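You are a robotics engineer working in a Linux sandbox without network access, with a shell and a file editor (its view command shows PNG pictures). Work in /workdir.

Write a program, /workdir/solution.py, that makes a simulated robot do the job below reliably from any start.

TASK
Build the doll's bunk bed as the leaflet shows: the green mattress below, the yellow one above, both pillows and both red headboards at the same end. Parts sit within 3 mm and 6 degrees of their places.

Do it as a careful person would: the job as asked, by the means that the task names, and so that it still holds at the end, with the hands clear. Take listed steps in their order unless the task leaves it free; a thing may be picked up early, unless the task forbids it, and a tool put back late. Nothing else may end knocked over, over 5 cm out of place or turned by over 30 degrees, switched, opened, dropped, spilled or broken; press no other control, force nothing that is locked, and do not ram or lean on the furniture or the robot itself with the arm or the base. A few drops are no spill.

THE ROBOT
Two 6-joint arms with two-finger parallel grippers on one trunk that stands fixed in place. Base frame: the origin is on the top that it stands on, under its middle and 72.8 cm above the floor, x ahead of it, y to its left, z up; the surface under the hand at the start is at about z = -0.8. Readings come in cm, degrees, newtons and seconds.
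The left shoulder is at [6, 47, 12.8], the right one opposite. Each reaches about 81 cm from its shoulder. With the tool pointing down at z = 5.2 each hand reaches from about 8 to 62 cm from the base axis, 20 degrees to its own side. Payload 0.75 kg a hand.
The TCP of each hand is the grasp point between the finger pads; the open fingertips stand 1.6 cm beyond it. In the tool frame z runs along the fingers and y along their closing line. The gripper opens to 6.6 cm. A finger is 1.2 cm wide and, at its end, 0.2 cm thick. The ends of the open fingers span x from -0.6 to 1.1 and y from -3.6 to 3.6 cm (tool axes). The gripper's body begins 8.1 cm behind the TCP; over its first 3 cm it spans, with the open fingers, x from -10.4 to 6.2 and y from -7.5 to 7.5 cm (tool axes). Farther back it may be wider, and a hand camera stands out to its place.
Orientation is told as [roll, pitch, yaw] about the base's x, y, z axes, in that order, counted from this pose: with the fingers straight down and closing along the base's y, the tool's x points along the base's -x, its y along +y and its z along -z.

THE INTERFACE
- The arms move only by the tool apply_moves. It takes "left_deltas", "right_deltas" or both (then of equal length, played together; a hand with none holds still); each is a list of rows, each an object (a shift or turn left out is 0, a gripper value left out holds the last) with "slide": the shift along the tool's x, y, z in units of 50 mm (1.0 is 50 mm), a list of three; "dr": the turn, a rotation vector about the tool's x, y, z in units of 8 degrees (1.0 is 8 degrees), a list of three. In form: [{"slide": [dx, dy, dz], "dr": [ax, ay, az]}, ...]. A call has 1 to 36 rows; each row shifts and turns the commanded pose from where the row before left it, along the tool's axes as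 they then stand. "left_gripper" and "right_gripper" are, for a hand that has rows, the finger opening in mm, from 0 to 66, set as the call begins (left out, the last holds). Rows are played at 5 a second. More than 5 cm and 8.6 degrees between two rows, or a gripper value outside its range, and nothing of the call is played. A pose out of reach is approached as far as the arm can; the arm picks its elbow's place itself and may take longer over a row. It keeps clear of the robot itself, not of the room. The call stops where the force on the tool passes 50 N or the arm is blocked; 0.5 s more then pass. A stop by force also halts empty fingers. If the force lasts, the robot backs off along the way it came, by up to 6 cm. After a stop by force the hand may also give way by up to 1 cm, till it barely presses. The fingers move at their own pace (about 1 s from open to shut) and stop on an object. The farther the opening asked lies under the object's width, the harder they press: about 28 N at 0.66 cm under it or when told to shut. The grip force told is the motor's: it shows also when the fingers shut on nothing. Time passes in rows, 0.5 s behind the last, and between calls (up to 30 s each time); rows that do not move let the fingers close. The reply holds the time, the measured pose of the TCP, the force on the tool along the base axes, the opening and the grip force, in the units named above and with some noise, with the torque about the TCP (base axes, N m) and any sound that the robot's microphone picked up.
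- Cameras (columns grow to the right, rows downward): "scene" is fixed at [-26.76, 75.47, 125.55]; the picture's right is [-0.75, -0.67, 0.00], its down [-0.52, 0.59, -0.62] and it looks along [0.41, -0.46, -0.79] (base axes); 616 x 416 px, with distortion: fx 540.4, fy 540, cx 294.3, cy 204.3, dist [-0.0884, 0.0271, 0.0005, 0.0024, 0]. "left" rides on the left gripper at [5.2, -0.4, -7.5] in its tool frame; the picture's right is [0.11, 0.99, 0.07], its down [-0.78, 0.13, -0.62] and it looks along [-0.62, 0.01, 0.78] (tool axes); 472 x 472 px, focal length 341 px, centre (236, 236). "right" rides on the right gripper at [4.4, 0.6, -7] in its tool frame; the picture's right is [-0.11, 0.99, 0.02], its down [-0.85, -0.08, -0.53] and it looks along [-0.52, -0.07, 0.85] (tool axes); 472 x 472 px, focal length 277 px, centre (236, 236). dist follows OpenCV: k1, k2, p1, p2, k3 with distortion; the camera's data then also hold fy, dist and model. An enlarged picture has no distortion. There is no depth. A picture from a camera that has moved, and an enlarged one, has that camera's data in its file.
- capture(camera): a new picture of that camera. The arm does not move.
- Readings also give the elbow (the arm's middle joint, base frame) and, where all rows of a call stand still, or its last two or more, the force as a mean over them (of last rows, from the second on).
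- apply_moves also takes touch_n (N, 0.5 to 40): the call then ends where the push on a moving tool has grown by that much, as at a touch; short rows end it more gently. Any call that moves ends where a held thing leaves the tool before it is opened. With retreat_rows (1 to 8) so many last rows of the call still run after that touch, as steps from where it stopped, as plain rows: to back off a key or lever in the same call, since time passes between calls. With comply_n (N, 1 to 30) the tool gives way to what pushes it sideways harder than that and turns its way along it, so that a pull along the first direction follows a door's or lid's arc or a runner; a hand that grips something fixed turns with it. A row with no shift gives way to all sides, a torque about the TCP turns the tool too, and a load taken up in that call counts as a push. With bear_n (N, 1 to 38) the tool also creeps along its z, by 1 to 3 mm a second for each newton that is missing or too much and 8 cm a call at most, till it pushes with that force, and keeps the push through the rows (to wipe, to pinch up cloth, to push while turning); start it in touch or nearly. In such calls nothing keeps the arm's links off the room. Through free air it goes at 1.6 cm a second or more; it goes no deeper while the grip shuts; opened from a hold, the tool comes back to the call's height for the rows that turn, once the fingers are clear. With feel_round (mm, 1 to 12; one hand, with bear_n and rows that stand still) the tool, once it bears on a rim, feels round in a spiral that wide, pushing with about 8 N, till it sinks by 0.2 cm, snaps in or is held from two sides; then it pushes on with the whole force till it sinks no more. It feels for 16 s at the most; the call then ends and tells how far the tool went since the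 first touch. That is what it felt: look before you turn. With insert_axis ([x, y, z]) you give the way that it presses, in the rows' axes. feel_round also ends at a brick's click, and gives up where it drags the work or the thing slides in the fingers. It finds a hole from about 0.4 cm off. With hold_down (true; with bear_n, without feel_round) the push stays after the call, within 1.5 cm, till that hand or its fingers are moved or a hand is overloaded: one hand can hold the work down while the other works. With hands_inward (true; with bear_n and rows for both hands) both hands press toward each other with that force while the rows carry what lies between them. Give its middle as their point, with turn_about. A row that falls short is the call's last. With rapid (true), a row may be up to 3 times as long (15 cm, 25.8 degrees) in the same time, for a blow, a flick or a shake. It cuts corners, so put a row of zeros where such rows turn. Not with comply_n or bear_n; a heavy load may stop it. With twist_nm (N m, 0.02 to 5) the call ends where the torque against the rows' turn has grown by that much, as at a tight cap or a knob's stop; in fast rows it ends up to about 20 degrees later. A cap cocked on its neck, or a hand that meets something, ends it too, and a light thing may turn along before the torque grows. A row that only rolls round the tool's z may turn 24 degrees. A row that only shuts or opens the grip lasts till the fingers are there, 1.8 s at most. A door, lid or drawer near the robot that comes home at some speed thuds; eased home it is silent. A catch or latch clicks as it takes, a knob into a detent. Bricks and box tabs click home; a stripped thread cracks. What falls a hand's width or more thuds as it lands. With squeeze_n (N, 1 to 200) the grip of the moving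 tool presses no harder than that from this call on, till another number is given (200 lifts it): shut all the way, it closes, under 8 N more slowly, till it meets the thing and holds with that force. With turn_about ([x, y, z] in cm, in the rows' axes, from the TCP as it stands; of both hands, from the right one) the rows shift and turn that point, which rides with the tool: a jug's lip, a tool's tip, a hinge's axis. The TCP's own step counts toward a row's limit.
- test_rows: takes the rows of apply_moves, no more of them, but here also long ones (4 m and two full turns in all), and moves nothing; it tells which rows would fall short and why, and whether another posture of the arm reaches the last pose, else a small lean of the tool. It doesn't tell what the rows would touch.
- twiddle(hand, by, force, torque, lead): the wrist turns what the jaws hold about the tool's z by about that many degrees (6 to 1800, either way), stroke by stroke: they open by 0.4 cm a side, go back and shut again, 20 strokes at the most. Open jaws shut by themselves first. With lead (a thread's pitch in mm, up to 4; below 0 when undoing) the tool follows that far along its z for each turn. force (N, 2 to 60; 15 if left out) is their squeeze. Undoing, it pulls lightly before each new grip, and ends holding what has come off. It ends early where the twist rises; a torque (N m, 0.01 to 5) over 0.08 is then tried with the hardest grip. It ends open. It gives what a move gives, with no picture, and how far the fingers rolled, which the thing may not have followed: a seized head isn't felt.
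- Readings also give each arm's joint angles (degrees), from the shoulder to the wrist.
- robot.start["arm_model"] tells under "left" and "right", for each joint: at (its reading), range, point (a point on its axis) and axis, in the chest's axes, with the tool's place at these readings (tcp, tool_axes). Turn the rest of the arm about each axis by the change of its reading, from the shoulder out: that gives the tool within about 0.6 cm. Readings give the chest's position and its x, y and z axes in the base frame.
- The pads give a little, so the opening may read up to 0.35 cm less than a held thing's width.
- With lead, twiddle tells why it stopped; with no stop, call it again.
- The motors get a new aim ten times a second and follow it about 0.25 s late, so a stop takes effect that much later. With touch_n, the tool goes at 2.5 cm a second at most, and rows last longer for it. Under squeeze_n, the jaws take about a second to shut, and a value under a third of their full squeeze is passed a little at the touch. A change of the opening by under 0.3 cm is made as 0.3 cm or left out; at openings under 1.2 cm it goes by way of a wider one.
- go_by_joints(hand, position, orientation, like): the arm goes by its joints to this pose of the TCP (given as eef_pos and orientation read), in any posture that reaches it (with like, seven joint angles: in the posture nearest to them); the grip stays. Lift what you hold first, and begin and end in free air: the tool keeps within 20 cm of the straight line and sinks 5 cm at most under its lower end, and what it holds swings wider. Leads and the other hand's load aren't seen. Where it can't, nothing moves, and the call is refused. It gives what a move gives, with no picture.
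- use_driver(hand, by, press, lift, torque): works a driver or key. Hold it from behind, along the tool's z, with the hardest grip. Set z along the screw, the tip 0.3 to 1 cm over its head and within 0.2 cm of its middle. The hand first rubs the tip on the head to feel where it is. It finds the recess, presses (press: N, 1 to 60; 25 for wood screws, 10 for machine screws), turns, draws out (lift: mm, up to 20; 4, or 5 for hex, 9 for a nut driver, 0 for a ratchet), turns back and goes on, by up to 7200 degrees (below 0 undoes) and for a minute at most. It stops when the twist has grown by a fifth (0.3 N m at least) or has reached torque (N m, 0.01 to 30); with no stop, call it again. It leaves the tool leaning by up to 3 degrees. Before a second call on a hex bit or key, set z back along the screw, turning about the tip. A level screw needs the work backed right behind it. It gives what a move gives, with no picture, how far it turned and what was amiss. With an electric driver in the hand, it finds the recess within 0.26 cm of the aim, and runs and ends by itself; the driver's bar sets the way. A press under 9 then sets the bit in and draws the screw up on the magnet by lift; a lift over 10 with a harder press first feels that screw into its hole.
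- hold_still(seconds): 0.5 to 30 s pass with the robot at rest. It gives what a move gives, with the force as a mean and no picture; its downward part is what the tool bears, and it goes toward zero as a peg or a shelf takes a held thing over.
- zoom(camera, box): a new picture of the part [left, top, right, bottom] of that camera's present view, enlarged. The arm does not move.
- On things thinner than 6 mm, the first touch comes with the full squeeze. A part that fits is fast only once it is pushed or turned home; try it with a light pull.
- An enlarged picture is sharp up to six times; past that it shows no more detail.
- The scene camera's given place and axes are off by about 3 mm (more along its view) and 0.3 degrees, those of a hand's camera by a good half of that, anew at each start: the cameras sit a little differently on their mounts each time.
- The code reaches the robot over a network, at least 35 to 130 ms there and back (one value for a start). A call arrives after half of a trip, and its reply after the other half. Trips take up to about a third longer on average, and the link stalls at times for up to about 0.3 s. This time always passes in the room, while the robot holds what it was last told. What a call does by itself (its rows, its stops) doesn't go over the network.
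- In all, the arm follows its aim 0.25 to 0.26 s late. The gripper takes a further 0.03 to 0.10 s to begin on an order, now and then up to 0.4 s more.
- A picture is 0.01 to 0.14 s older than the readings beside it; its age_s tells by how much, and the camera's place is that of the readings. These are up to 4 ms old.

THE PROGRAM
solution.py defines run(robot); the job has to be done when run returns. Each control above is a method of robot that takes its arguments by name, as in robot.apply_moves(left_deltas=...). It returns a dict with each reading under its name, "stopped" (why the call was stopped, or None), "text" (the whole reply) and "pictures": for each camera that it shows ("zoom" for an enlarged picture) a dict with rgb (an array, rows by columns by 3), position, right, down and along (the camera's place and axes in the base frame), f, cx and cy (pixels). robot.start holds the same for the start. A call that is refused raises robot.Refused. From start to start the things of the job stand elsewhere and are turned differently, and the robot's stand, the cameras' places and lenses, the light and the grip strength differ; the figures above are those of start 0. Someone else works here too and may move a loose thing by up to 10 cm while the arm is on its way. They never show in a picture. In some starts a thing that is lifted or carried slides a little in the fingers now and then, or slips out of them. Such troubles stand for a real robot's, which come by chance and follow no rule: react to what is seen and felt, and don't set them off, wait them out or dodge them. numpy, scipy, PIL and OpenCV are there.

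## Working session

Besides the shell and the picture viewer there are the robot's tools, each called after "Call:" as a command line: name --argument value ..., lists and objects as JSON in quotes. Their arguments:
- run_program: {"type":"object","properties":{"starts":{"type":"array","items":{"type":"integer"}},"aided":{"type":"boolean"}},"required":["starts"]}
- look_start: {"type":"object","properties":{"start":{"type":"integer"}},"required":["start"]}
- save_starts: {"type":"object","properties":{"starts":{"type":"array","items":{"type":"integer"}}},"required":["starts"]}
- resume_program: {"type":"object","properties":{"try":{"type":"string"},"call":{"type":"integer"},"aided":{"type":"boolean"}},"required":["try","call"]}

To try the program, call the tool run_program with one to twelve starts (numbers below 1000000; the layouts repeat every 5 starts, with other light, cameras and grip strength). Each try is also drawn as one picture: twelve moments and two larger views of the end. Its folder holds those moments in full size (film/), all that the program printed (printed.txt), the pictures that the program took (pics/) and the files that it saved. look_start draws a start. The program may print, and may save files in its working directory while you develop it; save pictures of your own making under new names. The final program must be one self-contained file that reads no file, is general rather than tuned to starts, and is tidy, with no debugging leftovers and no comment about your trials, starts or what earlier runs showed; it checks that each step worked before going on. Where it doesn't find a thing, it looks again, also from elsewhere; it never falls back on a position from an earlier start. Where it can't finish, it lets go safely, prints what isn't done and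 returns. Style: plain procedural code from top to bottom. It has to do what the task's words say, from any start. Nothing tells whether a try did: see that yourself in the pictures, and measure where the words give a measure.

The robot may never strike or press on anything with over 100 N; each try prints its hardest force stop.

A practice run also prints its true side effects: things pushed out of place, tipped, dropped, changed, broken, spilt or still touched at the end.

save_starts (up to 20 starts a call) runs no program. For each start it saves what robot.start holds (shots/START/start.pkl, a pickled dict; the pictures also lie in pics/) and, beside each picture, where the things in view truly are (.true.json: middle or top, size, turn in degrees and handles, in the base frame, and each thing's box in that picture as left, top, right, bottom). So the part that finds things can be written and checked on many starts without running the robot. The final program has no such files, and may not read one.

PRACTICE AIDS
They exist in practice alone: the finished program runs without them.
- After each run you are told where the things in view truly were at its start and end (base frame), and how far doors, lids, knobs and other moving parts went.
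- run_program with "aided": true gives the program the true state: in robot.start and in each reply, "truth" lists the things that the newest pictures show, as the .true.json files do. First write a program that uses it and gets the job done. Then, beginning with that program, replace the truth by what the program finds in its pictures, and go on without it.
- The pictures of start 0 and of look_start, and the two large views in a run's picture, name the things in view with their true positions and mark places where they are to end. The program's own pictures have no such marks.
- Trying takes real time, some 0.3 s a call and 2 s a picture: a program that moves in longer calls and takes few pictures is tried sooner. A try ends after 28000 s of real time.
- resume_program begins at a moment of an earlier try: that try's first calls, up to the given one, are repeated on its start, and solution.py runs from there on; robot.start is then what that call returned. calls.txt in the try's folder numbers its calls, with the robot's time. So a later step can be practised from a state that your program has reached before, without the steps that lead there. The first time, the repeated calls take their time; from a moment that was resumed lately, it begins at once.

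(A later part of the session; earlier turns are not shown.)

```bash
cd /workdir && cat src/d_1_space.py src/d_2_calib.py src/d_3_find.py
```

```text
# ---------------------------------------------------------------- room to move in

DOWN = turn(0, 180, 0)
TALLEST, HOLDERS = 16.0, 1.8
PAD, TIP = 0.25, 1.6
FINGER_CUTS = (0, 0.6, 1.3, 2.1, 3, 4, 4.9, 9.7)


def finger_shape(opening):
    """The fingers and their rail as stacked boxes in the tool frame."""
    boxes = []
    for near, far in zip(FINGER_CUTS, FINGER_CUTS[1:]):
        back = 0.2 * near + 0.8 * far
        half, thick = min(0.6 + 0.34 * back, 2.9), min(0.2 + 0.39 * back, 2.9)
        boxes += [(PAD - half, PAD + half, y, y + thick, TIP - far, TIP - near, 0)
                  for y in (opening / 2, -opening / 2 - thick)]
    return {'boxes': np.array(boxes + [(-1.9, 1.9, -7.5, 7.5, -10.6, -7.4, 0)]), 'rods': ()}


def hand_boxes(opening):
    """The fingers, the camera, the bracket opposite it and the wrist."""
    return np.vstack([finger_shape(opening)['boxes'], (2.5, 6.8, -2, 2, -9, -5.7, 0),
                      (-10.5, -2.5, -3, 3, -14.5, -9, 0), (-4, 4, -4, 4, -23, -10.6, 0)])


def box_corners(boxes):
    return np.array([corner for box in boxes for corner in product(box[0:2], box[2:4], box[4:6])])


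def room_left(points, floor):
    """Distance of points from the floor, the robot's trunk and what stands behind the board."""
    x, y, z = points.T
    return min((z - floor).min(), (np.hypot(x, y) - 7).min(), (46 + 0.6 * z - x).min())


def free_aloft(arm, tool):
    points = carry(tool, box_corners(hand_boxes(6.6)))
    return joint_room(arm, tool) > 2 and room_left(points, TALLEST) > 2


def viewpoint(arm, target, distance, yaw, lean=0.0, side=0.0):
    """The tool pose that shows a target clear of the fingers, from `lean` off the vertical towards `side`."""
    mount = camera_mount(arm)
    tips = carry(inv(mount), (0.6, 0, 1.6))
    sight = mount[:3, :3] @ unit(np.array([tips[0] / tips[2], 0.6 * tips[1] / tips[2] - 0.2 * arm['pixels'] / arm['f'], 1]))
    axis = np.cross(sight, (0, 0, 1))
    R = turn(0, 0, side) @ turn(0, lean, 0) @ turn(0, 0, yaw - side) @ DOWN
    R = (R @ turn(*unit(axis) * np.degrees(np.arcsin(norm(axis)))))[:3, :3]
    return pose(R, target - R @ (distance * sight + mount[:3, 3]))


def snap(job, arm, points=()):
    """A picture from a hand's camera, enlarged round those of these points that it can see."""
    side, width, points = arm['side'], arm['pixels'], np.reshape(points, (-1, 3))
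    fingers = [(finger_shape(each['opening']), tool_pose(each)) for each in job['arms'].values()]
    view = {'camera': tool_pose(arm) @ camera_mount(arm), 'f': arm['f'], 'centre': width / 2, 'size': width,
            'covers': fingers}
    pixels = project(view, points[visible(view, points, [])])
    if len(pixels) < 2:
        shot = job['robot'].capture(camera=side)['pictures'][side]
    else:
        half = int(np.clip(0.53 * np.ptp(pixels, axis=0).max() + 12, width / 10, width / 2))
        u, v = np.clip((pixels.min(0) + pixels.max(0)) / 2, half, width - half).astype(int).tolist()
        shot = job['robot'].zoom(camera=side, box=[u - half, v - half, u + half, v + half])['pictures']['zoom']
    arm['q'] = inverse(side, camera_pose(shot) @ inv(arm['mount']))
    return make_picture(shot, tool_pose(arm) @ camera_mount(arm), fingers)


def other_arm(job, arm):
    return job['arms']['left' if arm['side'] == 'right' else 'right']


def spots_of(job, thing):
    return carry(thing['pose'], job['shapes'][thing['kind']]['spots'])


def obstacles(job, but=None):
    return np.vstack([spots_of(job, thing) for thing in job['things'] if thing is not but])


def gap(points, boxes, T):
    """The least distance of these points from boxes at pose T, 3 cm at most."""
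    points = carry(inv(T), points)
    near = ((points > boxes[:, 0:6:2].min(0) - 3) & (points < boxes[:, 1:6:2].max(0) + 3)).all(1)
    return box_distances(boxes, points[near]).min(initial=3)


def within_reach(arm, tool):
    """The pose drawn in towards the shoulder as far as the arm needs."""
    inward = unit((SHOULDER[arm['side']] - tool[:3, 3]) * (1, 1, 0))
    for distance in np.arange(0, 12, 0.5):
        if joint_room(arm, shift(*distance * inward) @ tool) > 1:
            return shift(*distance * inward) @ tool
    return tool


def route(job, arm, goal, held):
    """The stops of the lowest way to a pose that is clear for the tool and the part that it holds."""
    side, start, other = arm['side'], tool_pose(arm), other_arm(job, arm)
    points = np.vstack([obstacles(job, held), carry(tool_pose(other), box_corners(hand_boxes(other['opening'])))])
    bodies = [(hand_boxes(arm['opening']), np.eye(4))]
    if held:
        bodies.append((job['shapes'][held['kind']]['bounds'], inv(held['grip'])))

    def clearance(tool):
        return min(min(gap(points, boxes, tool @ T),
                       room_left(carry(tool @ T, box_corners(boxes)), job['board'] + HOLDERS)) for boxes, T in bodies)

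    def shortfall(stops):
        """By how much the way comes closer to anything than its ends make necessary."""
        worst = 0
        for a, b in zip(stops, stops[1:]):
            qa, qb = joints_for(arm, a), joints_for(arm, b)
            count = int(max(norm(b[:3, 3] - a[:3, 3]) / 1.5, np.abs(qb - qa).max() / 8)) + 1
            for share in np.arange(1, count + 1) / count:
                tool = true_tool(side, arm['errors'], inverse(side, between(side, qa, qb, share)))
                wanted = min([1.2] + [room - 0.15 + 0.2 * norm(tool[:2, 3] - end[:2, 3]) for end, room in ends])
                worst = max(worst, wanted - clearance(tool), -0.3 * (joint_room(arm, tool) + 2))
                if worst > best[0]:
                    return worst
        return worst

    ends, best = [(end, clearance(end)) for end in (start, goal)], (np.inf, [goal])
    halfway = between(side, arm['q'], joints_for(arm, goal), 0.5)
    for extra, corner in product((0, 1.5, 3, 5, 7, 10, 13, 16), (None, (start, goal), (goal, start))):
        height = max(start[2, 3], goal[2, 3]) + extra
        stops = [within_reach(arm, raised(end, height - end[2, 3])) for end in (start, goal)]
        if corner:
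            stops.insert(1, within_reach(arm, pose(halfway[:3, :3], (corner[0][0, 3], corner[1][1, 3], height))))
        short = shortfall([start] + stops + [goal])
        if short < best[0]:
            best = (short, [stop for stop in stops if min(norm((stop - end)[:3, 3]) for end, _ in ends) > 0.3] + [goal])
        if short <= 0:
            break
    return best[1]


def width_of(job, thing):
    return KINDS[thing['kind']]['width'] * job['size']


def soft(thing):
    return KINDS[thing['kind']] is MATTRESS


def holds(job, arm, thing):
    return arm['squeeze'] > 0.8 and -0.2 < width_of(job, thing) - arm['opening'] < (0.6 if soft(thing) else 0.32)


def travel(job, arm, goal, held=None):
    """Takes the tool to a pose. A mere twitch of a soft part in the fingers doesn't end the trip."""
    for _ in range(4):
        if move(job, arm, *route(job, arm, goal, held), pace=2.5 if held else 4):
            return True
        if 'left the tool' not in job['stop'] or held and not holds(job, arm, held):
            break
    return False


def watch_pose(job, arm):
    """Where an arm waits on its own side while it watches the bed, as far to the front as there is room."""
    for side in np.sign(SHOULDER[arm['side']][1]) * np.arange(142, 100, -8):
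        view = viewpoint(arm, job['bed'][:3, 3] + (0, 0, 5), 38, side + 180, 55, side)
        if free_aloft(arm, view):
            break
    return view


def park(job, arm):
    sign = np.sign(SHOULDER[arm['side']][1])
    move(job, arm, shift(24, 36 * sign, 28) @ turn(0, 0, -40 * sign) @ DOWN, pace=4)


# ---------------------------------------------------------------- learning the arms' errors

LANDMARKS = np.array([(x, y, 0) for x, y in CORNERS] + [(0, 0, -0.8), (8.2, 0, 1.4)])


def solve_errors(job, sightings):
    """Both arms' errors, the parts' size and the lower frame's place, from all views of that frame."""
    def misses(x):
        marks = carry(shift(*x[:3]) @ turn(0, 0, x[3]), LANDMARKS * x[4])
        errors, rows = dict(zip(job['arms'], x[5:].reshape(2, -1) * ERROR_SPREAD)), []
        for side, q, seen in sightings:
            camera = true_tool(side, errors[side], q) @ job['arms'][side]['mount'] @ from_six(errors[side][14:])
            expected = carry(inv(camera), marks)
            rows.append((expected / expected[:, 2:] - seen / seen[:, 2:])[:, :2].ravel() / 0.0006)
        return np.array(rows)

    def residuals(x, trust):
        return np.r_[(misses(x) * trust).ravel(), x[5:], x[2] - 3.3, (x[4] - 0.97) / 0.04]

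    bed, trust = job['bed'], 1.0
    x = np.r_[bed[:3, 3], heading(bed[:, 0]), job['size'],
              np.ravel([arm['errors'] / ERROR_SPREAD for arm in job['arms'].values()])]
    for allowed in (100, 30, 8, 3, 2, 2):
        now = residuals(x, trust)
        slopes = np.array([residuals(x + step, trust) - now for step in 1e-5 * np.eye(len(x))]) / 1e-5
        change = np.linalg.lstsq(slopes.T, -now, rcond=None)[0]
        x = x + change
        spread = np.sqrt((misses(x) ** 2).mean(1))
        if spread.max() < 2 and np.abs(change).max() < 0.05:
            break
        trust = 1 / (1 + (spread[:, None] / allowed) ** 2)
    job['bed'], job['size'] = shift(*x[:3]) @ turn(0, 0, x[3]), x[4]
    for arm, errors in zip(job['arms'].values(), x[5:].reshape(2, -1) * ERROR_SPREAD):
        arm['errors'] = errors
    return spread


def sight_lower_frame(job, arm, shape, picture, middle, radius, yaws):
    """The lower frame's pose in one picture, or None."""
    stances = [shift(0, 0, middle[2]) @ turn(0, 0, yaw) for yaw in yaws]
    fits = [fit(shape, T, [picture], (2, 2, 3, 6, 6, 6), 0.9) for _, T in candidates(shape, stances, picture, middle, radius)[:6]]
    T, score = max(fits, key=lambda pair: pair[1], default=(None, 0))
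    if score > 0.4:
        T, score = fit(shape, T, [picture], (2, 2, 3, 6, 6, 6), 0.3)
    return T if score > 0.65 else None


def calibration_views(job, arm, count):
    """Tool poses that show the lower frame, in postures as unlike each other as can be."""
    views = [viewpoint(arm, job['bed'][:3, 3], *view) for view in
             product((27, 33), range(-180, 180, 30), (8, 20, 35), range(0, 360, 45))]
    views = [view for view in views if free_aloft(arm, view) and joint_room(arm, view) > 8
             and view[1, 3] * np.sign(SHOULDER[arm['side']][1]) > -6]
    joints = np.array([joints_for(arm, view) for view in views]).reshape(-1, 6)
    spots = joints / (15, 15, 25, 40, 30, 60)
    chosen = [int(norm(spots - spots.mean(0), axis=1).argmin())] if views else []
    while 0 < len(chosen) < min(count, len(views)):
        chosen.append(int(norm(spots[:, None] - spots[chosen], axis=2).min(1).argmax()))
    return [joints[i] for i in sorted(chosen, key=lambda i: joints[i, 5])]


def calibrate(job, arms):
    """Shows the lower frame to each hand in many postures. False if it can't be seen well enough."""
    size, sightings = 0.97, []
    job['size'], job['bed'], shape = size, shift(25, 0, 3.3), make_shapes(size)['lower frame']
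    for arm in arms:
        arm['errors'] = np.zeros(len(ERROR_SPREAD))
        park(job, arm)
    for arm in arms:
        sign = np.sign(SHOULDER[arm['side']][1])
        for middle in [job['bed'][:3, 3]] + [np.array([x, y, 3]) for y in (0, 10, -10) for x in (25, 19, 33)]:
            view = viewpoint(arm, middle, 34, -15 * sign, 15, 90 * sign)
            if free_aloft(arm, view) and move(job, arm, view, pace=4):
                bed = sight_lower_frame(job, arm, shape, snap(job, arm), middle, 9, range(0, 360, 6))
                if bed is not None and (not sightings or apart(bed, job['bed'], 10) < 14):
                    break
        else:
            return False
        if not sightings:
            job['bed'] = bed
        postures = [joints_for(arm, watch_pose(job, arm))] + calibration_views(job, arm, 8)
        while True:
            if bed is not None:
                seen = carry(inv(tool_pose(arm) @ camera_mount(arm)) @ bed, LANDMARKS * size)
                sightings.append((arm['side'], arm['q'], seen))
                misses = solve_errors(job, sightings)
            if not postures:
                break
            move(job, arm, true_tool(arm['side'], arm['errors'], postures.pop()), pace=4)
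            picture = snap(job, arm, carry(job['bed'], 1.25 * shape['spots']))
            bed = sight_lower_frame(job, arm, shape, picture, job['bed'][:3, 3], 3,
                                    heading(job['bed'][:, 0]) + np.arange(-6, 7, 3))
        good = sum(miss < 4 for miss, sighting in zip(misses, sightings) if sighting[0] == arm['side'])
        if good < 6 or np.abs(arm['errors'] / ERROR_SPREAD).max() > 5:
            return False
    job['shapes'], job['board'] = make_shapes(job['size']), job['bed'][2, 3] - 3.2 * job['size']
    job['things'] = [{'kind': 'lower frame', 'pose': job['bed'], 'seated': True}]
    return True


def start_job(robot):
    job = {'robot': robot, 'arms': {}, 'lost': []}
    for side in SHOULDER:
        shot = robot.start['pictures'][side]
        job['arms'][side] = {'side': side, 'bias': np.zeros(3), 'f': shot['f'],
                             'pixels': len(shot['rgb']), 'mount': inv(read_pose(robot.start, side)) @ camera_pose(shot)}
    take_readings(job, robot.start)
    for arm in job['arms'].values():
        arm['aim'] = resting_aim(arm)
    return job


# ---------------------------------------------------------------- finding the parts

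# Places to look at, from the bed; and ways of looking: (yaw, lean, side), mirrored for the right arm.
BOARD_PLACES = [(-4, -22), (10, -22), (-4, 22), (10, 22)]
MORE_PLACES = [(x, y * sign) for sign in (-1, 1) for x in (10, -5) for y in (33, 10)]
LOOKS = [(0, 12, 180), (-35, 22, 110), (-20, 20, 20), (0, 12, 90)]


def stances(job, kind, floors):
    """The poses over the origin in which a part may be met: as laid out, or fallen on one of these floors."""
    shape, poses = job['shapes'][kind], []
    ways = [*product([job['board']], KINDS[kind]['stands']), *product(floors, KINDS[kind]['lies'])]
    for floor, (about_x, about_y, height) in dict.fromkeys(ways):
        stance = shift(0, 0, floor + height * job['size']) @ turn(about_x, about_y, 0)
        stance = shift(*-carry(stance, shape['middle'])[:2], 0) @ stance
        reach = norm(carry(stance, shape['spots'])[:, :2], axis=1).max()
        period = 360 if len(KINDS[kind]['same']) == 1 else 180
        poses += [turn(0, 0, yaw) @ stance for yaw in (spaced(0, period, 45 / reach) if reach > 1 else [0])]
    return poses


def covers_for(job, thing):
    """What may hide a thing: the other things near it, and its holder if it stands on the board."""
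    covers = [(job['shapes'][other['kind']], other['pose']) for other in job['things']
              if other is not thing and norm((other['pose'] - thing['pose'])[:2, 3]) < 20]
    depth = KINDS[thing['kind']]['holder'] * job['size']
    if depth and abs(thing['pose'][2, 2]) > 0.9:
        covers.append(({'boxes': np.array([(-99, 99, -99, 99, -1, depth, 0)]), 'rods': ()}, shift(0, 0, job['board'])))
    return covers


def plausible(job, thing, picture, share):
    """Whether this share of a supposed thing is in view, neither behind a known thing nor just a piece of one."""
    spots, colour = spots_of(job, thing), job['shapes'][thing['kind']]['colours'][0]
    known = [(job['shapes'][other['kind']], other['pose']) for other in job['things']]
    alike = [(shape, T) for shape, T in known if shape['colours'][0] == colour]
    beyond = spots + 12 * unit(spots - picture['camera'][:3, 3])
    return (visible(picture, spots, known) & visible(picture, beyond, alike)).mean() > share


def fit_loose(job, thing, guesses, picture, may_tilt):
    """Fits a loose thing as it should rest and, if that won't do, also tilted or propped up."""
    shape, covers = job['shapes'][thing['kind']], covers_for(job, thing)
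    T, _ = best_fit(shape, guesses, [picture], (0.8, 0.8, 0.15, 2, 2, 8), 0.5, covers)
    T, score = best_fit(shape, [T] + [T @ turn(0, 0, 180)] * (KINDS[thing['kind']]['same'] is ONE_WAY), [picture],
                        (0.8, 0.8, 0.05, 2, 2, 8), 0.5, covers)
    if may_tilt and score < 0.75:
        middle = carry(T, shape['middle'])
        nearer = unit(picture['camera'][:3, 3] - middle)
        tilted = [shift(*rise * nearer) @ tipped(middle, x, y) @ T
                  for rise in (0, 1) for x, y, _ in [(0, 0, 0), *20 * RING[::2]]]
        propped, better = best_fit(shape, tilted, [picture], (1, 1, 1.5, 15, 15, 10), 0.7, covers)
        if better > max(score + 0.08, 0.8) and carry(propped, shape['spots'])[:, 2].min() > job['board'] - 0.6:
            return propped, better
    return T, score


def spot(job, arm, kind, picture, middle, floors, sure):
    """Adds the missing things of a kind that the picture shows near a place and a closer look confirms."""
    shape, rough, share = job['shapes'][kind], [], 0.85 if floors else 0.65
    for _, guess in candidates(shape, stances(job, kind, floors), picture, middle, 15,
                               lambda T: plausible(job, {'kind': kind, 'pose': T}, picture, share)):
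        covers = covers_for(job, {'kind': kind, 'pose': guess})
        rough.append(fit(shape, guess, [picture], (1, 1, 0.1, 1, 1, 10), 0.6, covers)[::-1])
    for score, guess in best_apart(rough, missing(job, kind) + 3, 2.5, 0):
        thing = {'kind': kind, 'pose': guess, 'seated': False}
        if missing(job, kind) and score > 0.4 and plausible(job, thing, picture, share):
            rivals = best_apart([pair for pair in rough if apart(pair[1], guess, 0) <= 2.5], 4, 0.6, 0.8)
            guesses = [shift(*step) @ T for _, T in rivals for step in [(0, 0, 0), *0.3 * RING[::4]]]
            close = snap(job, arm, np.vstack([carry(T, shape['spots']) for T in guesses]))
            thing['pose'], score = fit_loose(job, thing, guesses, close, bool(floors))
            if score > sure and plausible(job, thing, picture, share):
                job['things'].append(thing)


def missing(job, kind):
    return sum(step[0] == kind for step in STEPS) - sum(thing['kind'] == kind for thing in job['things'])


def forget(job, thing):
    job['things'] = [other for other in job['things'] if other is not thing]
    job['lost'] = [tuple((thing['pose'] - job['bed'])[:2, 3])]


def stand_by(job, arm):
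    goal = watch_pose(job, arm)
    return apart(tool_pose(arm), goal, 0) < 2 or travel(job, arm, goal)


def floors_near(job, middle):
    """The heights of what a part may have fallen on near a place."""
    tops = [thing['pose'][2, 3] + (1.9 if soft(thing) else 0) for thing in job['things']
            if (soft(thing) or 'frame' in thing['kind']) and norm(thing['pose'][:2, 3] - middle[:2]) < 12]
    return [job['board']] + tops


def survey(job, kinds, places, looks, fallen, sure):
    """Looks at these places in these ways, till no part of these kinds is missing."""
    for first, (x, y) in product(looks, places):
        if not any(missing(job, kind) for kind in kinds):
            return
        middle = np.array([job['bed'][0, 3] + x, job['bed'][1, 3] + y, job['board'] + 2])
        arm, sign = (job['arms']['left'], 1) if y > 0 else (job['arms']['right'], -1)
        views = [viewpoint(arm, middle, distance, yaw * sign, lean, side * sign)
                 for yaw, lean, side in LOOKS[first:] + LOOKS for distance in (36, 32)]
        views = [view for view in views if free_aloft(arm, view)]
        if views and stand_by(job, other_arm(job, arm)) and travel(job, arm, views[0]):
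            open_wide(job, arm)
            picture = snap(job, arm)
            for kind in kinds:
                if missing(job, kind):
                    spot(job, arm, kind, picture, middle, floors_near(job, middle) if fallen else [], sure)


def search(job, kind):
    """Looks for missing parts of a kind: first where one was lost, then ever more widely."""
    survey(job, [kind], job['lost'], (0, 1), True, 0.78)
    survey(job, [kind], BOARD_PLACES + MORE_PLACES, (0,), True, 0.78)
    survey(job, [kind], job['lost'] + BOARD_PLACES + MORE_PLACES, (2, 1), True, 0.68)
```

```bash
cd /workdir && cat src/c_vision.py; cat dev/debug.py; ./build.sh dev/debug.py; rm -rf /tmp/src_029; cp -r src /tmp/src_029
```

```text
# ---------------------------------------------------------------- seeing


def camera_pose(shot):
    u, _, vt = np.linalg.svd(np.column_stack([shot['right'], shot['down'], shot['along']]))
    return pose(u @ vt, shot['position'])


def make_picture(shot, camera, covers=()):
    """A picture with its camera's true pose; covers are the (shape, pose) pairs that may hide things,
    full_tint is the share of a thing that has to be of the right colour."""
    rgb = cv2.GaussianBlur(shot['rgb'].astype(np.float32), (0, 0), 0.9)
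    grey = rgb.mean(2)
    tone = np.dstack([grey, 0.8 * (rgb[..., 0] - rgb[..., 2]), 1.6 * (rgb[..., 1] - grey)])
    return {'rgb': rgb, 'tone': tone, 'camera': camera, 'f': shot['f'], 'covers': list(covers), 'full_tint': 0.85,
            'centre': np.array([shot['cx'], shot['cy']]) - 0.5, 'size': np.array(grey.shape[::-1])}


def project(picture, points):
    seen = (points - picture['camera'][:3, 3]) @ picture['camera'][:3, :3]
    return seen[..., :2] / np.maximum(seen[..., 2:], 1e-3) * picture['f'] + picture['centre']


def pixels_per_cm(picture, points):
    return picture['f'] / np.median(norm(points - picture['camera'][:3, 3], axis=1))


def in_frame(picture, pixels):
    return ((pixels > 3) & (pixels < picture['size'] - 4)).all(-1)


def colour_match(colour, rgb):
    """From 0 to 1: how well these pixels can be of that colour."""
    red, green, blue = np.moveaxis(np.log(rgb + 6), -1, 0)
    redness, warmth, greenness = red - green, red - blue, green - (red + blue) / 2
    margins = {'wood': (warmth - 0.36, redness + 0.05, 0.8 - redness, green - blue - 0.12),
               'yellow': (redness + warmth / 2 - 0.17, warmth - 0.34, 0.45 - redness, greenness + 0.02),
               'green': (0.14 - redness - warmth / 2, greenness - 0.03, green - blue + 0.02),
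               'red': (redness - 0.48, redness - greenness - 0.55),
               'white': (0.5 - warmth, warmth + 0.27, 0.22 - greenness, green - 3.9)}[colour]
    return np.clip(0.5 + np.min(margins, 0) / 0.08, 0, 1)


def hidden_by(shape, eye, points):
    """Which points the shape hides from the eye, all in the shape's frame."""
    ways = eye - points + 1e-9
    boxes, slack = shape['boxes'], 0.6 * shape['boxes'][:, 6:] + 0.01
    a = (boxes[:, 0:6:2] + slack - points[:, None]) / ways[:, None]
    b = (boxes[:, 1:6:2] - slack - points[:, None]) / ways[:, None]
    enter, leave = np.minimum(a, b).max(2), np.maximum(a, b).min(2)
    hidden = ((leave > enter) & (leave > 0) & (enter < 1)).any(1)
    for x, y, radius, z0, z1 in shape['rods']:
        off, flat = points[:, :2] - (x, y), (ways[:, :2] ** 2).sum(1)
        nearest = -(off * ways[:, :2]).sum(1) / flat
        half = np.sqrt(np.maximum(nearest ** 2 - ((off ** 2).sum(1) - (radius - 0.02) ** 2) / flat, 0))
        a, b = (z0 + 0.01 - points[:, 2]) / ways[:, 2], (z1 - 0.01 - points[:, 2]) / ways[:, 2]
        enter, leave = np.maximum(nearest - half, np.minimum(a, b)), np.minimum(nearest + half, np.maximum(a, b))
        hidden |= (leave > enter) & (leave > 0) & (enter < 1)
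    return hidden


def visible(picture, points, covers):
    shown = in_frame(picture, project(picture, points))
    for shape, T in covers + picture['covers']:
        back = inv(T)
        shown[shown] = ~hidden_by(shape, carry(back, picture['camera'][:3, 3]), carry(back, points[shown]))
    return shown


def outline(shape, eye):
    """The edges that face the eye, a row for each point: place, direction, and 1 if on the silhouette."""
    core, way, a, b = (shape['edges'][:, i:i + 3] for i in (0, 3, 6, 9))
    view, rounding = unit(eye - core), shape['edges'][:, 12:]
    facing = np.array([(a * view).sum(1), (b * view).sum(1)])
    crease = facing.min(0) > 0
    way = way * np.sign((np.cross(way, view) * (a + b)).sum(1))[:, None]
    out = unit(np.where(crease[:, None], a + b, np.cross(way, view)))
    keep = np.where(crease, (facing.min(0) > 0.12) & (rounding[:, 0] < 0.2), facing.max(0) > 0)
    rows = [np.c_[core + out * rounding, way, ~crease][keep]]
    rings = [hole for hole in shape['holes'] if unit(eye - hole[:3])[2] > 0.25]
    for x, y, radius, z0, z1 in shape['rods']:
        towards = eye[:2] - (x, y)
        graze = np.degrees(np.arccos(min(1, radius / norm(towards))))
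        for sign in (-1, 1):
            flank = (x, y) + radius * turn(0, 0, heading(towards) + sign * graze)[:2, 0]
            rows.append([(*flank, z, 0, 0, sign, 1) for z in spaced(z0 + 0.1, z1 - 0.1, 0.18)])
        if radius > 0.5:
            rings += [np.array([x, y, z, radius]) for z in (z0, z1)]
    return np.vstack(rows + [np.c_[ring[:3] + RING * ring[3], RING_WAY, np.zeros(len(RING))] for ring in rings])


def seen_edges(shape, T, picture, covers, every=1):
    """The edge points that the picture should show: places, pixels, outward normals, silhouette flags."""
    rows = outline(shape, carry(inv(T), picture['camera'][:3, 3]))[::every]
    rows = rows[visible(picture, carry(T, rows[:, :3]), [(shape, T)] + covers)]
    points = carry(T, rows[:, :3])
    pixels = project(picture, points)
    along = unit(project(picture, carry(T, rows[:, :3] + 0.01 * rows[:, 3:6])) - pixels)
    return points, pixels, along[:, ::-1] * (-1, 1), rows[:, 6] > 0


def rarity(normals):
    """Weights that make the short sides of an outline count nearly as much as the long ones."""
    direction = np.round(heading(normals.T) / 22.5).astype(int) % 16
    count = np.bincount(direction, minlength=16)
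    return 1 / np.sqrt(count + np.roll(count, 1) + np.roll(count, -1) + 4)[direction]


def nearby_edges(picture, pixels, normals, reach):
    """The three strongest edges along each normal: their offsets in pixels and their strengths."""
    line = pixels[:, None] + normals[:, None] * np.arange(-reach - 1, reach + 2)[:, None]
    profile = np.mean([cv2.remap(picture['tone'], (line + side * normals[:, None, ::-1] * (-1, 1)).astype(np.float32),
                                 None, cv2.INTER_LINEAR, borderMode=cv2.BORDER_REPLICATE)
                       for side in (-2.7, -0.9, 0.9, 2.7)], 0)
    slope = norm(profile[:, 2:] - profile[:, :-2], axis=2) / 2
    middle = slope[:, 1:-1]
    peaks = middle * ((middle >= slope[:, :-2]) & (middle > slope[:, 2:]) & (middle > 2))
    best, row = np.argsort(-peaks, 1)[:, :3], np.arange(len(pixels))[:, None]
    a, b, c = (slope[row, best + i] for i in range(3))
    offsets = best + 1 - reach + np.clip(0.5 * (a - c) / np.minimum(a - 2 * b + c, -1e-6), -0.5, 0.5)
    return offsets, peaks[row, best]


def agreement(shape, T, pictures, covers):
    """From 0 to 1: how well the pictures show the shape's edges and colours at this pose."""
    hits, weights, matches = [0], [1.0], {}
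    for picture in pictures:
        points, pixels, normals, rim = seen_edges(shape, T, picture, covers)
        if len(points) <= 5:
            continue
        slack = max(1.0, shape['slack'] * pixels_per_cm(picture, points))
        offsets, strengths = nearby_edges(picture, pixels, normals, int(2 * slack) + 2)
        clear = np.clip((strengths - 1.5) / np.where(rim, 4, 1.5)[:, None], 0, 1)
        clear *= np.minimum(2.5 * strengths / (strengths[:, :1] + 1e-9), 1)
        hits.extend((clear * (np.abs(offsets) < slack)).max(1))
        weights.extend(rarity(normals) * np.where(rim, 1, 0.4))
        spots = carry(T, shape['spots'])
        shown = visible(picture, spots, [(shape, T)] + covers)
        u, v = project(picture, spots[shown]).round().astype(int).T
        for colour in set(shape['colours'][shown]):
            rgb = picture['rgb'][v, u][shape['colours'][shown] == colour]
            matches.setdefault(colour, []).extend(colour_match(colour, rgb))
    shares = [np.sqrt(len(match)) for match in matches.values()]
    tint = np.dot(shares, [np.mean(match) for match in matches.values()]) / (sum(shares) + 1e-9)
    headboard = np.mean(matches.get('red', []) + [0, 1])
    return np.average(hits, weights=weights) * min(tint / pictures[0]['full_tint'], 0.7 + 0.7 * headboard, 1)


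def fit(shape, guess, pictures, spread, reach=0.5, covers=(), about=None):
    """Fits a shape's edges to pictures, from up to `reach` off. `spread` tells how far the guess may be wrong
    along and round the axes of `about`. Gives the pose and its agreement with the pictures."""
    about = shift(*carry(guess, shape['middle'])) if about is None else about
    six, stiffness, covers, T = np.zeros(6), 1 / np.square(spread), list(covers), guess
    for reach in [r for r in (reach, 0.6 * reach, 0.35 * reach) if r > 0.1] + [0.1, 0.08]:
        sightings = []
        for picture in pictures:
            points, pixels, normals, rim = seen_edges(shape, T, picture, covers)
            if len(points) > 5:
                span = max(4, int(reach * pixels_per_cm(picture, points)))
                offsets, strengths = nearby_edges(picture, pixels, normals, span)
                weights = np.minimum(strengths / 8, 1) * np.sqrt(strengths / (strengths[:, :1] + 1e-9))
                sightings.append((picture, carry(inv(T), points), pixels, normals, span, offsets,
                                  weights * np.where(rim, 1, 0.4)[:, None]))
        for width in (0.6, 0.45, 0.3, 0.2):
            hessian, pull = np.diag(stiffness), -stiffness * six
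            for picture, own, pixels, normals, span, offsets, weights in sightings:
                points, sigma = carry(T, own), max(0.8, span * width)
                misses = offsets - ((project(picture, points) - pixels) * normals).sum(1)[:, None]
                likely = weights * np.exp(-0.5 * (misses / sigma) ** 2)
                seen = carry(inv(picture['camera']), points)
                slope = np.c_[normals, -(normals * seen[:, :2]).sum(1) / seen[:, 2]] * picture['f'] / seen[:, 2:]
                slope = slope @ picture['camera'][:3, :3].T @ about[:3, :3]
                J = np.c_[slope, np.radians(np.cross(carry(inv(about), points) - six[:3], slope))]
                weighted = J.T * (0.3 * likely.max(1) / sigma ** 2)
                hessian = hessian + weighted @ J
                pull = pull + weighted @ misses[np.arange(len(own)), likely.argmax(1)]
            six = six + np.linalg.solve(hessian, pull)
            T = about @ from_six(six) @ inv(about) @ guess
    return T, agreement(shape, T, pictures, covers)


def search_maps(picture):
    """Maps of the nearness of edges, one for each of eight directions."""
    if 'maps' not in picture:
        dx, dy = (cv2.Sobel(picture['tone'], -1, i, 1 - i, scale=1 / 8) for i in (1, 0))
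        maps = []
        for c, s, _ in RING[:8]:
            strength = np.clip((norm(c * dx + s * dy, axis=2) - 1.3 * norm(c * dy - s * dx, axis=2) - 2) / 6, 0, 1)
            maps.append(cv2.GaussianBlur(cv2.dilate(strength.astype(np.float32), np.ones((5, 5))), (0, 0), 1.3))
        picture['maps'] = {'edges': np.array(maps)}
        for colour in ('wood', 'yellow', 'green', 'red', 'white'):
            picture['maps'][colour] = cv2.blur(colour_match(colour, picture['rgb']), (3, 3))
    return picture['maps']


def sweep(shape, T, picture, shifts):
    """Roughly how well the shape at T matches the picture after each of these shifts."""
    maps = search_maps(picture)

    def look_up(points, aside=0):
        pixels = project(picture, points + shifts[:, None]) + aside
        pixels = np.clip(pixels, 0, picture['size'] - 1).round().astype(int)
        return pixels[..., 1], pixels[..., 0]

    points, _, normals, rim = seen_edges(shape, T, picture, [], 1 + len(shape['edges']) // 250)
    points, normals = points[rim], normals[rim]
    every = 1 + len(shape['spots']) // 150
    spots, colours = carry(T, shape['spots'][::every]), shape['colours'][::every]
    shown = visible(picture, spots, [(shape, T)])
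    if len(points) < 20 or shown.sum() < 8:
        return np.zeros(len(shifts))
    direction = np.round(heading(normals.T) / 22.5).astype(int) % 8
    aside, main = 0.25 * pixels_per_cm(picture, points) * normals, maps[shape['colours'][0]]
    contrast = main[look_up(points, -aside)] - main[look_up(points, aside)]
    edges = np.average(0.6 * maps['edges'][(direction, *look_up(points))] + 0.4 * contrast, 1, rarity(normals))
    patches = [maps[colour][look_up(spots[shown & (colours == colour)])] for colour in set(colours[shown])]
    return edges * np.average([patch.mean(1) for patch in patches], 0, [np.sqrt(patch.shape[1]) for patch in patches])


def apart(T, other, lever):
    """How far two poses are apart; a turn counts as its way at the end of this lever."""
    return norm((T - other)[:3, 3]) + lever * norm((T - other)[:3, :3], axis=0).max()


def best_apart(scored, count, gap, lever):
    """The best of these (score, pose) pairs, none of them closer than `gap` to a better one."""
    chosen = []
    for score, T in sorted(scored, key=lambda pair: -pair[0]):
        if len(chosen) < count and all(apart(T, other, lever) > gap for _, other in chosen):
            chosen.append((score, T))
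    return chosen


def candidates(shape, stances, picture, middle, radius, allowed=lambda T: True):
    """Likely poses of a shape within `radius` of a place; stances are its poses over the origin."""
    steps = spaced(-3, 3, 0.4)
    shifts = np.array([(x, y, 0) for x in steps for y in steps])
    tiles = 6 * np.arange(-np.ceil(radius / 6 - 0.5), np.ceil(radius / 6 - 0.5) + 1)
    main_colour, scored = search_maps(picture)[shape['colours'][0]], []
    for x, y in product(middle[0] + tiles, middle[1] + tiles):
        poses = [shift(x, y, 0) @ stance for stance in stances]
        areas = [cv2.contourArea(cv2.convexHull(np.float32(project(picture, carry(T, shape['spots']))))) for T in poses]
        for T, area in zip(poses, areas):
            pixels = project(picture, carry(T, shape['spots'][::len(shape['spots']) // 20]) + shifts[::4, None])
            u, v = np.moveaxis(np.clip(pixels, 0, picture['size'] - 1).astype(int), -1, 0)
            if (main_colour[v, u] * in_frame(picture, pixels)).mean(1).max() > 0.45:
                # Seen edge-on, a shape also matches a mere piece of the real thing.
                scores = sweep(shape, T, picture, shifts) * (area / max(areas)) ** 0.25
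                for _ in range(2):
                    best = scores.argmax()
                    scored.append((scores[best], shift(*shifts[best]) @ T))
                    scores = scores * (norm(shifts - shifts[best], axis=1) > 1.5)
    return best_apart([(score, T) for score, T in scored if score > 0.22 and allowed(T)], 20, 1.0, 0.8)


def best_fit(shape, guesses, pictures, *settings):
    return max((fit(shape, guess, pictures, *settings) for guess in guesses), key=lambda pair: pair[1])




# ---- debug hooks (dev only)
import pickle, time
np.set_printoptions(suppress=True, linewidth=200, precision=2)
_DBG = dict(n=0, log=open('log.txt', 'w'), moves=[], truth={}, t0=time.time(), job=None, pics=[])
def dbg(*a):
    a = ['[' + ' '.join('%g' % (round(float(v), 2) + 0) for v in x) + ']' if isinstance(x, np.ndarray) and x.ndim == 1 else x for x in a]
    print(f"[{time.time()-_DBG['t0']:.0f}/{time.process_time():.0f}]", *a, file=_DBG['log'], flush=True)
def _wrap(name):
    def deco(f):
        orig = globals()[name]
        globals()[name] = lambda *a, **k: f(orig, *a, **k)
    return deco
@_wrap('make_picture')
def _(orig, shot, camera, covers=()):
    p = orig(shot, camera, covers); _DBG['n'] += 1; p['id'] = _DBG['n']
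    _DBG['pics'].append(dict(id=p['id'], png=cv2.imencode('.png', shot['rgb'])[1], f=shot['f'], cx=shot['cx'], cy=shot['cy'], camera=camera.copy(), covers=list(covers), fits=[]))
    return p
@_wrap('fit')
def _(orig, shape, guess, pictures, spread, reach=0.5, covers=(), about=None):
    T, s = orig(shape, guess, pictures, spread, reach, covers, about)
    for p in pictures:
        _DBG['pics'][p['id'] - 1]['fits'].append(dict(shape=shape, guess=guess, T=T, score=s, camera=p['camera'].copy(), spread=spread, reach=reach, covers=list(covers), about=about, ids=[q['id'] for q in pictures]))
    return T, s
@_wrap('take_readings')
def _(orig, job, reply):
    _DBG['job'] = job; _DBG['reply'] = reply
    if reply.get('stopped') or 'out of reach' in reply.get('text', '') or 'sound' in reply.get('text', ''): dbg('!!', reply.get('stopped'), [l for l in reply['text'].split('\n') if not l.startswith(('left_', 'right_', 'chest', 'truth'))])
    return orig(job, reply)
@_wrap('move')
def _(orig, job, arm, *tools, **k):
    q0 = arm['q']; r = orig(job, arm, *tools, **k); T = tool_pose(arm); tool = tools[-1]
    _DBG['moves'].append(dict(side=arm['side'], q0=q0, goals=[joints_for(arm, t) for t in tools], q=arm['q'], tool=tool, T=T, k=k))
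    dbg('    move', arm['side'][0], *[t[:3, 3].round(1) for t in tools], 'miss', T[:3, 3] - tool[:3, 3], to_six(T @ inv(tool))[3:].round(1), 'F', _DBG['reply'][arm['side'] + '_wrist_force'], 't', _DBG['reply']['t'])
    return r
@_wrap('solve_errors')
def _(orig, job, s):
    r = orig(job, s); dbg('cal', r.round(1), round(job['size'], 4), to_six(job['bed'])); return r
def _dump():
    job = {k: v for k, v in _DBG['job'].items() if k != 'robot'}
    pickle.dump(dict(pics=_DBG['pics'], moves=_DBG['moves'], job=job, truth=_DBG['job']['robot'].start.get('truth'), extra=_DBG.get('extra')), open('log.pkl', 'wb'))
def _last(n): return ' '.join(f"#{p['id']}:" + ','.join('%.2f' % f['score'] for f in p['fits'][-5:]) for p in _DBG['pics'][n:])
@_wrap('spot')
def _(orig, job, arm, kind, *a, **k):
    n = _DBG['n']; m = len(job['things']); r = orig(job, arm, kind, *a, **k)
    if _DBG['n'] > n: dbg('spot', kind, _last(n), '->', *[to_six(t['pose']).round(1) for t in job['things'][m:]])
    return r
@_wrap('plan_grip')
def _(orig, job, thing, *a, **k):
    r = orig(job, thing, *a, **k)
    dbg('plan', thing['kind'], r and (round(float(r[0]), 2), r[1]['side'], 'lean', round(float(np.degrees(np.arcsin(r[3][2, 0]))))), r and joints_for(r[1], thing['pose'] @ r[2] @ r[3]).round()); return r
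@_wrap('look_closely')
def _(orig, job, arm, thing, *a, **k):
    n = _DBG['n']; T = thing['pose']; r = orig(job, arm, thing, *a, **k); dbg('  look', r, _last(n), to_six(inv(T) @ thing['pose'])); return r
@_wrap('follow_bed')
def _(orig, job, *a):
    thing = top_frame(job)[0]; n = _DBG['n']; T = thing['pose']; r = orig(job, *a); d = to_six(inv(T) @ thing['pose'])
    if not r or norm(d[:3]) > 0.05 or abs(d[5]) > .3: dbg('  bed', r, _last(n), d)
    return r
def _off(job, thing, step):
    return min((to_six(inv(seat_of(job, step)) @ thing['pose'] @ a) for a in KINDS[thing['kind']]['same']), key=lambda s: norm(s[3:]))
@_wrap('measure_grip')
def _(orig, job, arm, thing, step, *k):
    n = _DBG['n']; G = thing['grip']; r = orig(job, arm, thing, step, *k); seat = seat_of(job, step); ps = _DBG['pics'][n:]
    if not ps or not ps[0]['fits']: dbg('  meas False'); return r
    m = 1; sc = max(f['score'] for f in ps[0]['fits'][m:])
    dbg('  meas', r, arm['opening'], f"#{ps[0]['id']}:{'/'.join('%d' % (100 * f['score']) for f in ps[0]['fits'][:m])},{ps[1]['fits'][0]['score']:.2f} n{len(ps[0]['fits'])-m}:{sc:.2f}", 'd', to_six(inv(thing['grip']) @ G).round(1), 'off', _off(job, thing, step), 'reg', seat[:3, :3].T @ arm['bias']); return r
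@_wrap('ease_in')
def _(orig, job, arm, thing, seat, *a):
    n = len(_DBG['moves']); _DBG['ease'] = (thing, seat[0], []); r = orig(job, arm, thing, seat, *a)
    dbg('  ease', r, 'draws', len(_DBG['moves']) - n, *_DBG['ease'][2], 'end', key_offsets(job, thing, seat[-1], tool_pose(arm) @ inv(thing['grip'])).mean(0)); _DBG['ease'] = None; return r
@_wrap('sink')
def _(orig, job, arm, depth):
    e = _DBG.get('ease')
    if e and not e[2]: e[2].append(key_offsets(job, e[0], e[1], tool_pose(arm) @ inv(e[0]['grip'])).mean(0))
    orig(job, arm, depth)
    if e: e[2].append(key_offsets(job, e[0], e[1], tool_pose(arm) @ inv(e[0]['grip'])).mean(0))
@_wrap('set_grip')
def _(orig, job, arm, o, *a):
    r = orig(job, arm, o, *a); dbg('    grip', round(o, 2), arm['opening'], _DBG['reply'][arm['side'] + '_grasp_force']); return r
@_wrap('pick_up')
def _(orig, job, arm, thing, *a, **k):
    r = orig(job, arm, thing, *a, **k); dbg('PICK', thing['kind'], r, arm['opening']); return r
@_wrap('sits_right')
def _(orig, job, arm, thing, step, *a, **k):
    n = _DBG['n']; r = orig(job, arm, thing, step, *a, **k); dbg('SEAT', thing['kind'], r, _last(n).split()[0], _off(job, thing, step)); return r
@_wrap('forget')
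def _(orig, job, thing): dbg('FORGET', thing['kind'], thing['pose'][:3, 3]); return orig(job, thing)
@_wrap('put_back')
def _(orig, job, arm, thing): dbg('PUTBACK', thing['kind']); return orig(job, arm, thing)
class _Count:
    def __init__(self, r): self._r = r; self.n = 0
    def __getattr__(self, k):
        v = getattr(self._r, k)
        if k in ('start', 'Refused'): return v
        def f(*a, **kw):
            self.n += 1; r = v(*a, **kw)
            if r.get('truth'): _DBG.setdefault('extra', []).append((self.n, _DBG['n'] + 1, k, r['truth']))
            return r
        return f
@_wrap('try_step')
def _(orig, job, step, *a, **k):
    n = job['robot'].n; dbg('STEP', step, 'call', n)
    pickle.dump((n, {k: v for k, v in job.items() if k != 'robot'}), open(f'state{n}.pkl', 'wb'))
    if globals().get('STOP_AT') is not None and STEPS.index(step) >= STOP_AT: raise SystemExit
    return orig(job, step, *a, **k)
@_wrap('start_job')
def _(orig, robot):
    if robot.start['t'] < 5: return orig(robot)
    import base64, zlib
    robot.n, job = pickle.loads(zlib.decompress(base64.b64decode(RESUME))); job['robot'] = robot; job['resumed'] = True
    job['shapes'] = make_shapes(job['size']); _DBG['job'] = job
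    return job
@_wrap('calibrate')
def _(orig, job, *a):
    r = job.get('resumed') or orig(job, *a)
    dbg('calibrated' if r else 'CALFAIL', *[np.abs(arm['errors'] / ERROR_SPREAD).max().round(1) for arm in job['arms'].values()]); return r
@_wrap('run')
def _(orig, robot):
    try: return orig(_Count(robot))
    except SystemExit: pass
    except Exception:
        import traceback; dbg(traceback.format_exc()); print('CRASH', traceback.format_exc()[-600:])
    finally: _dump()
```

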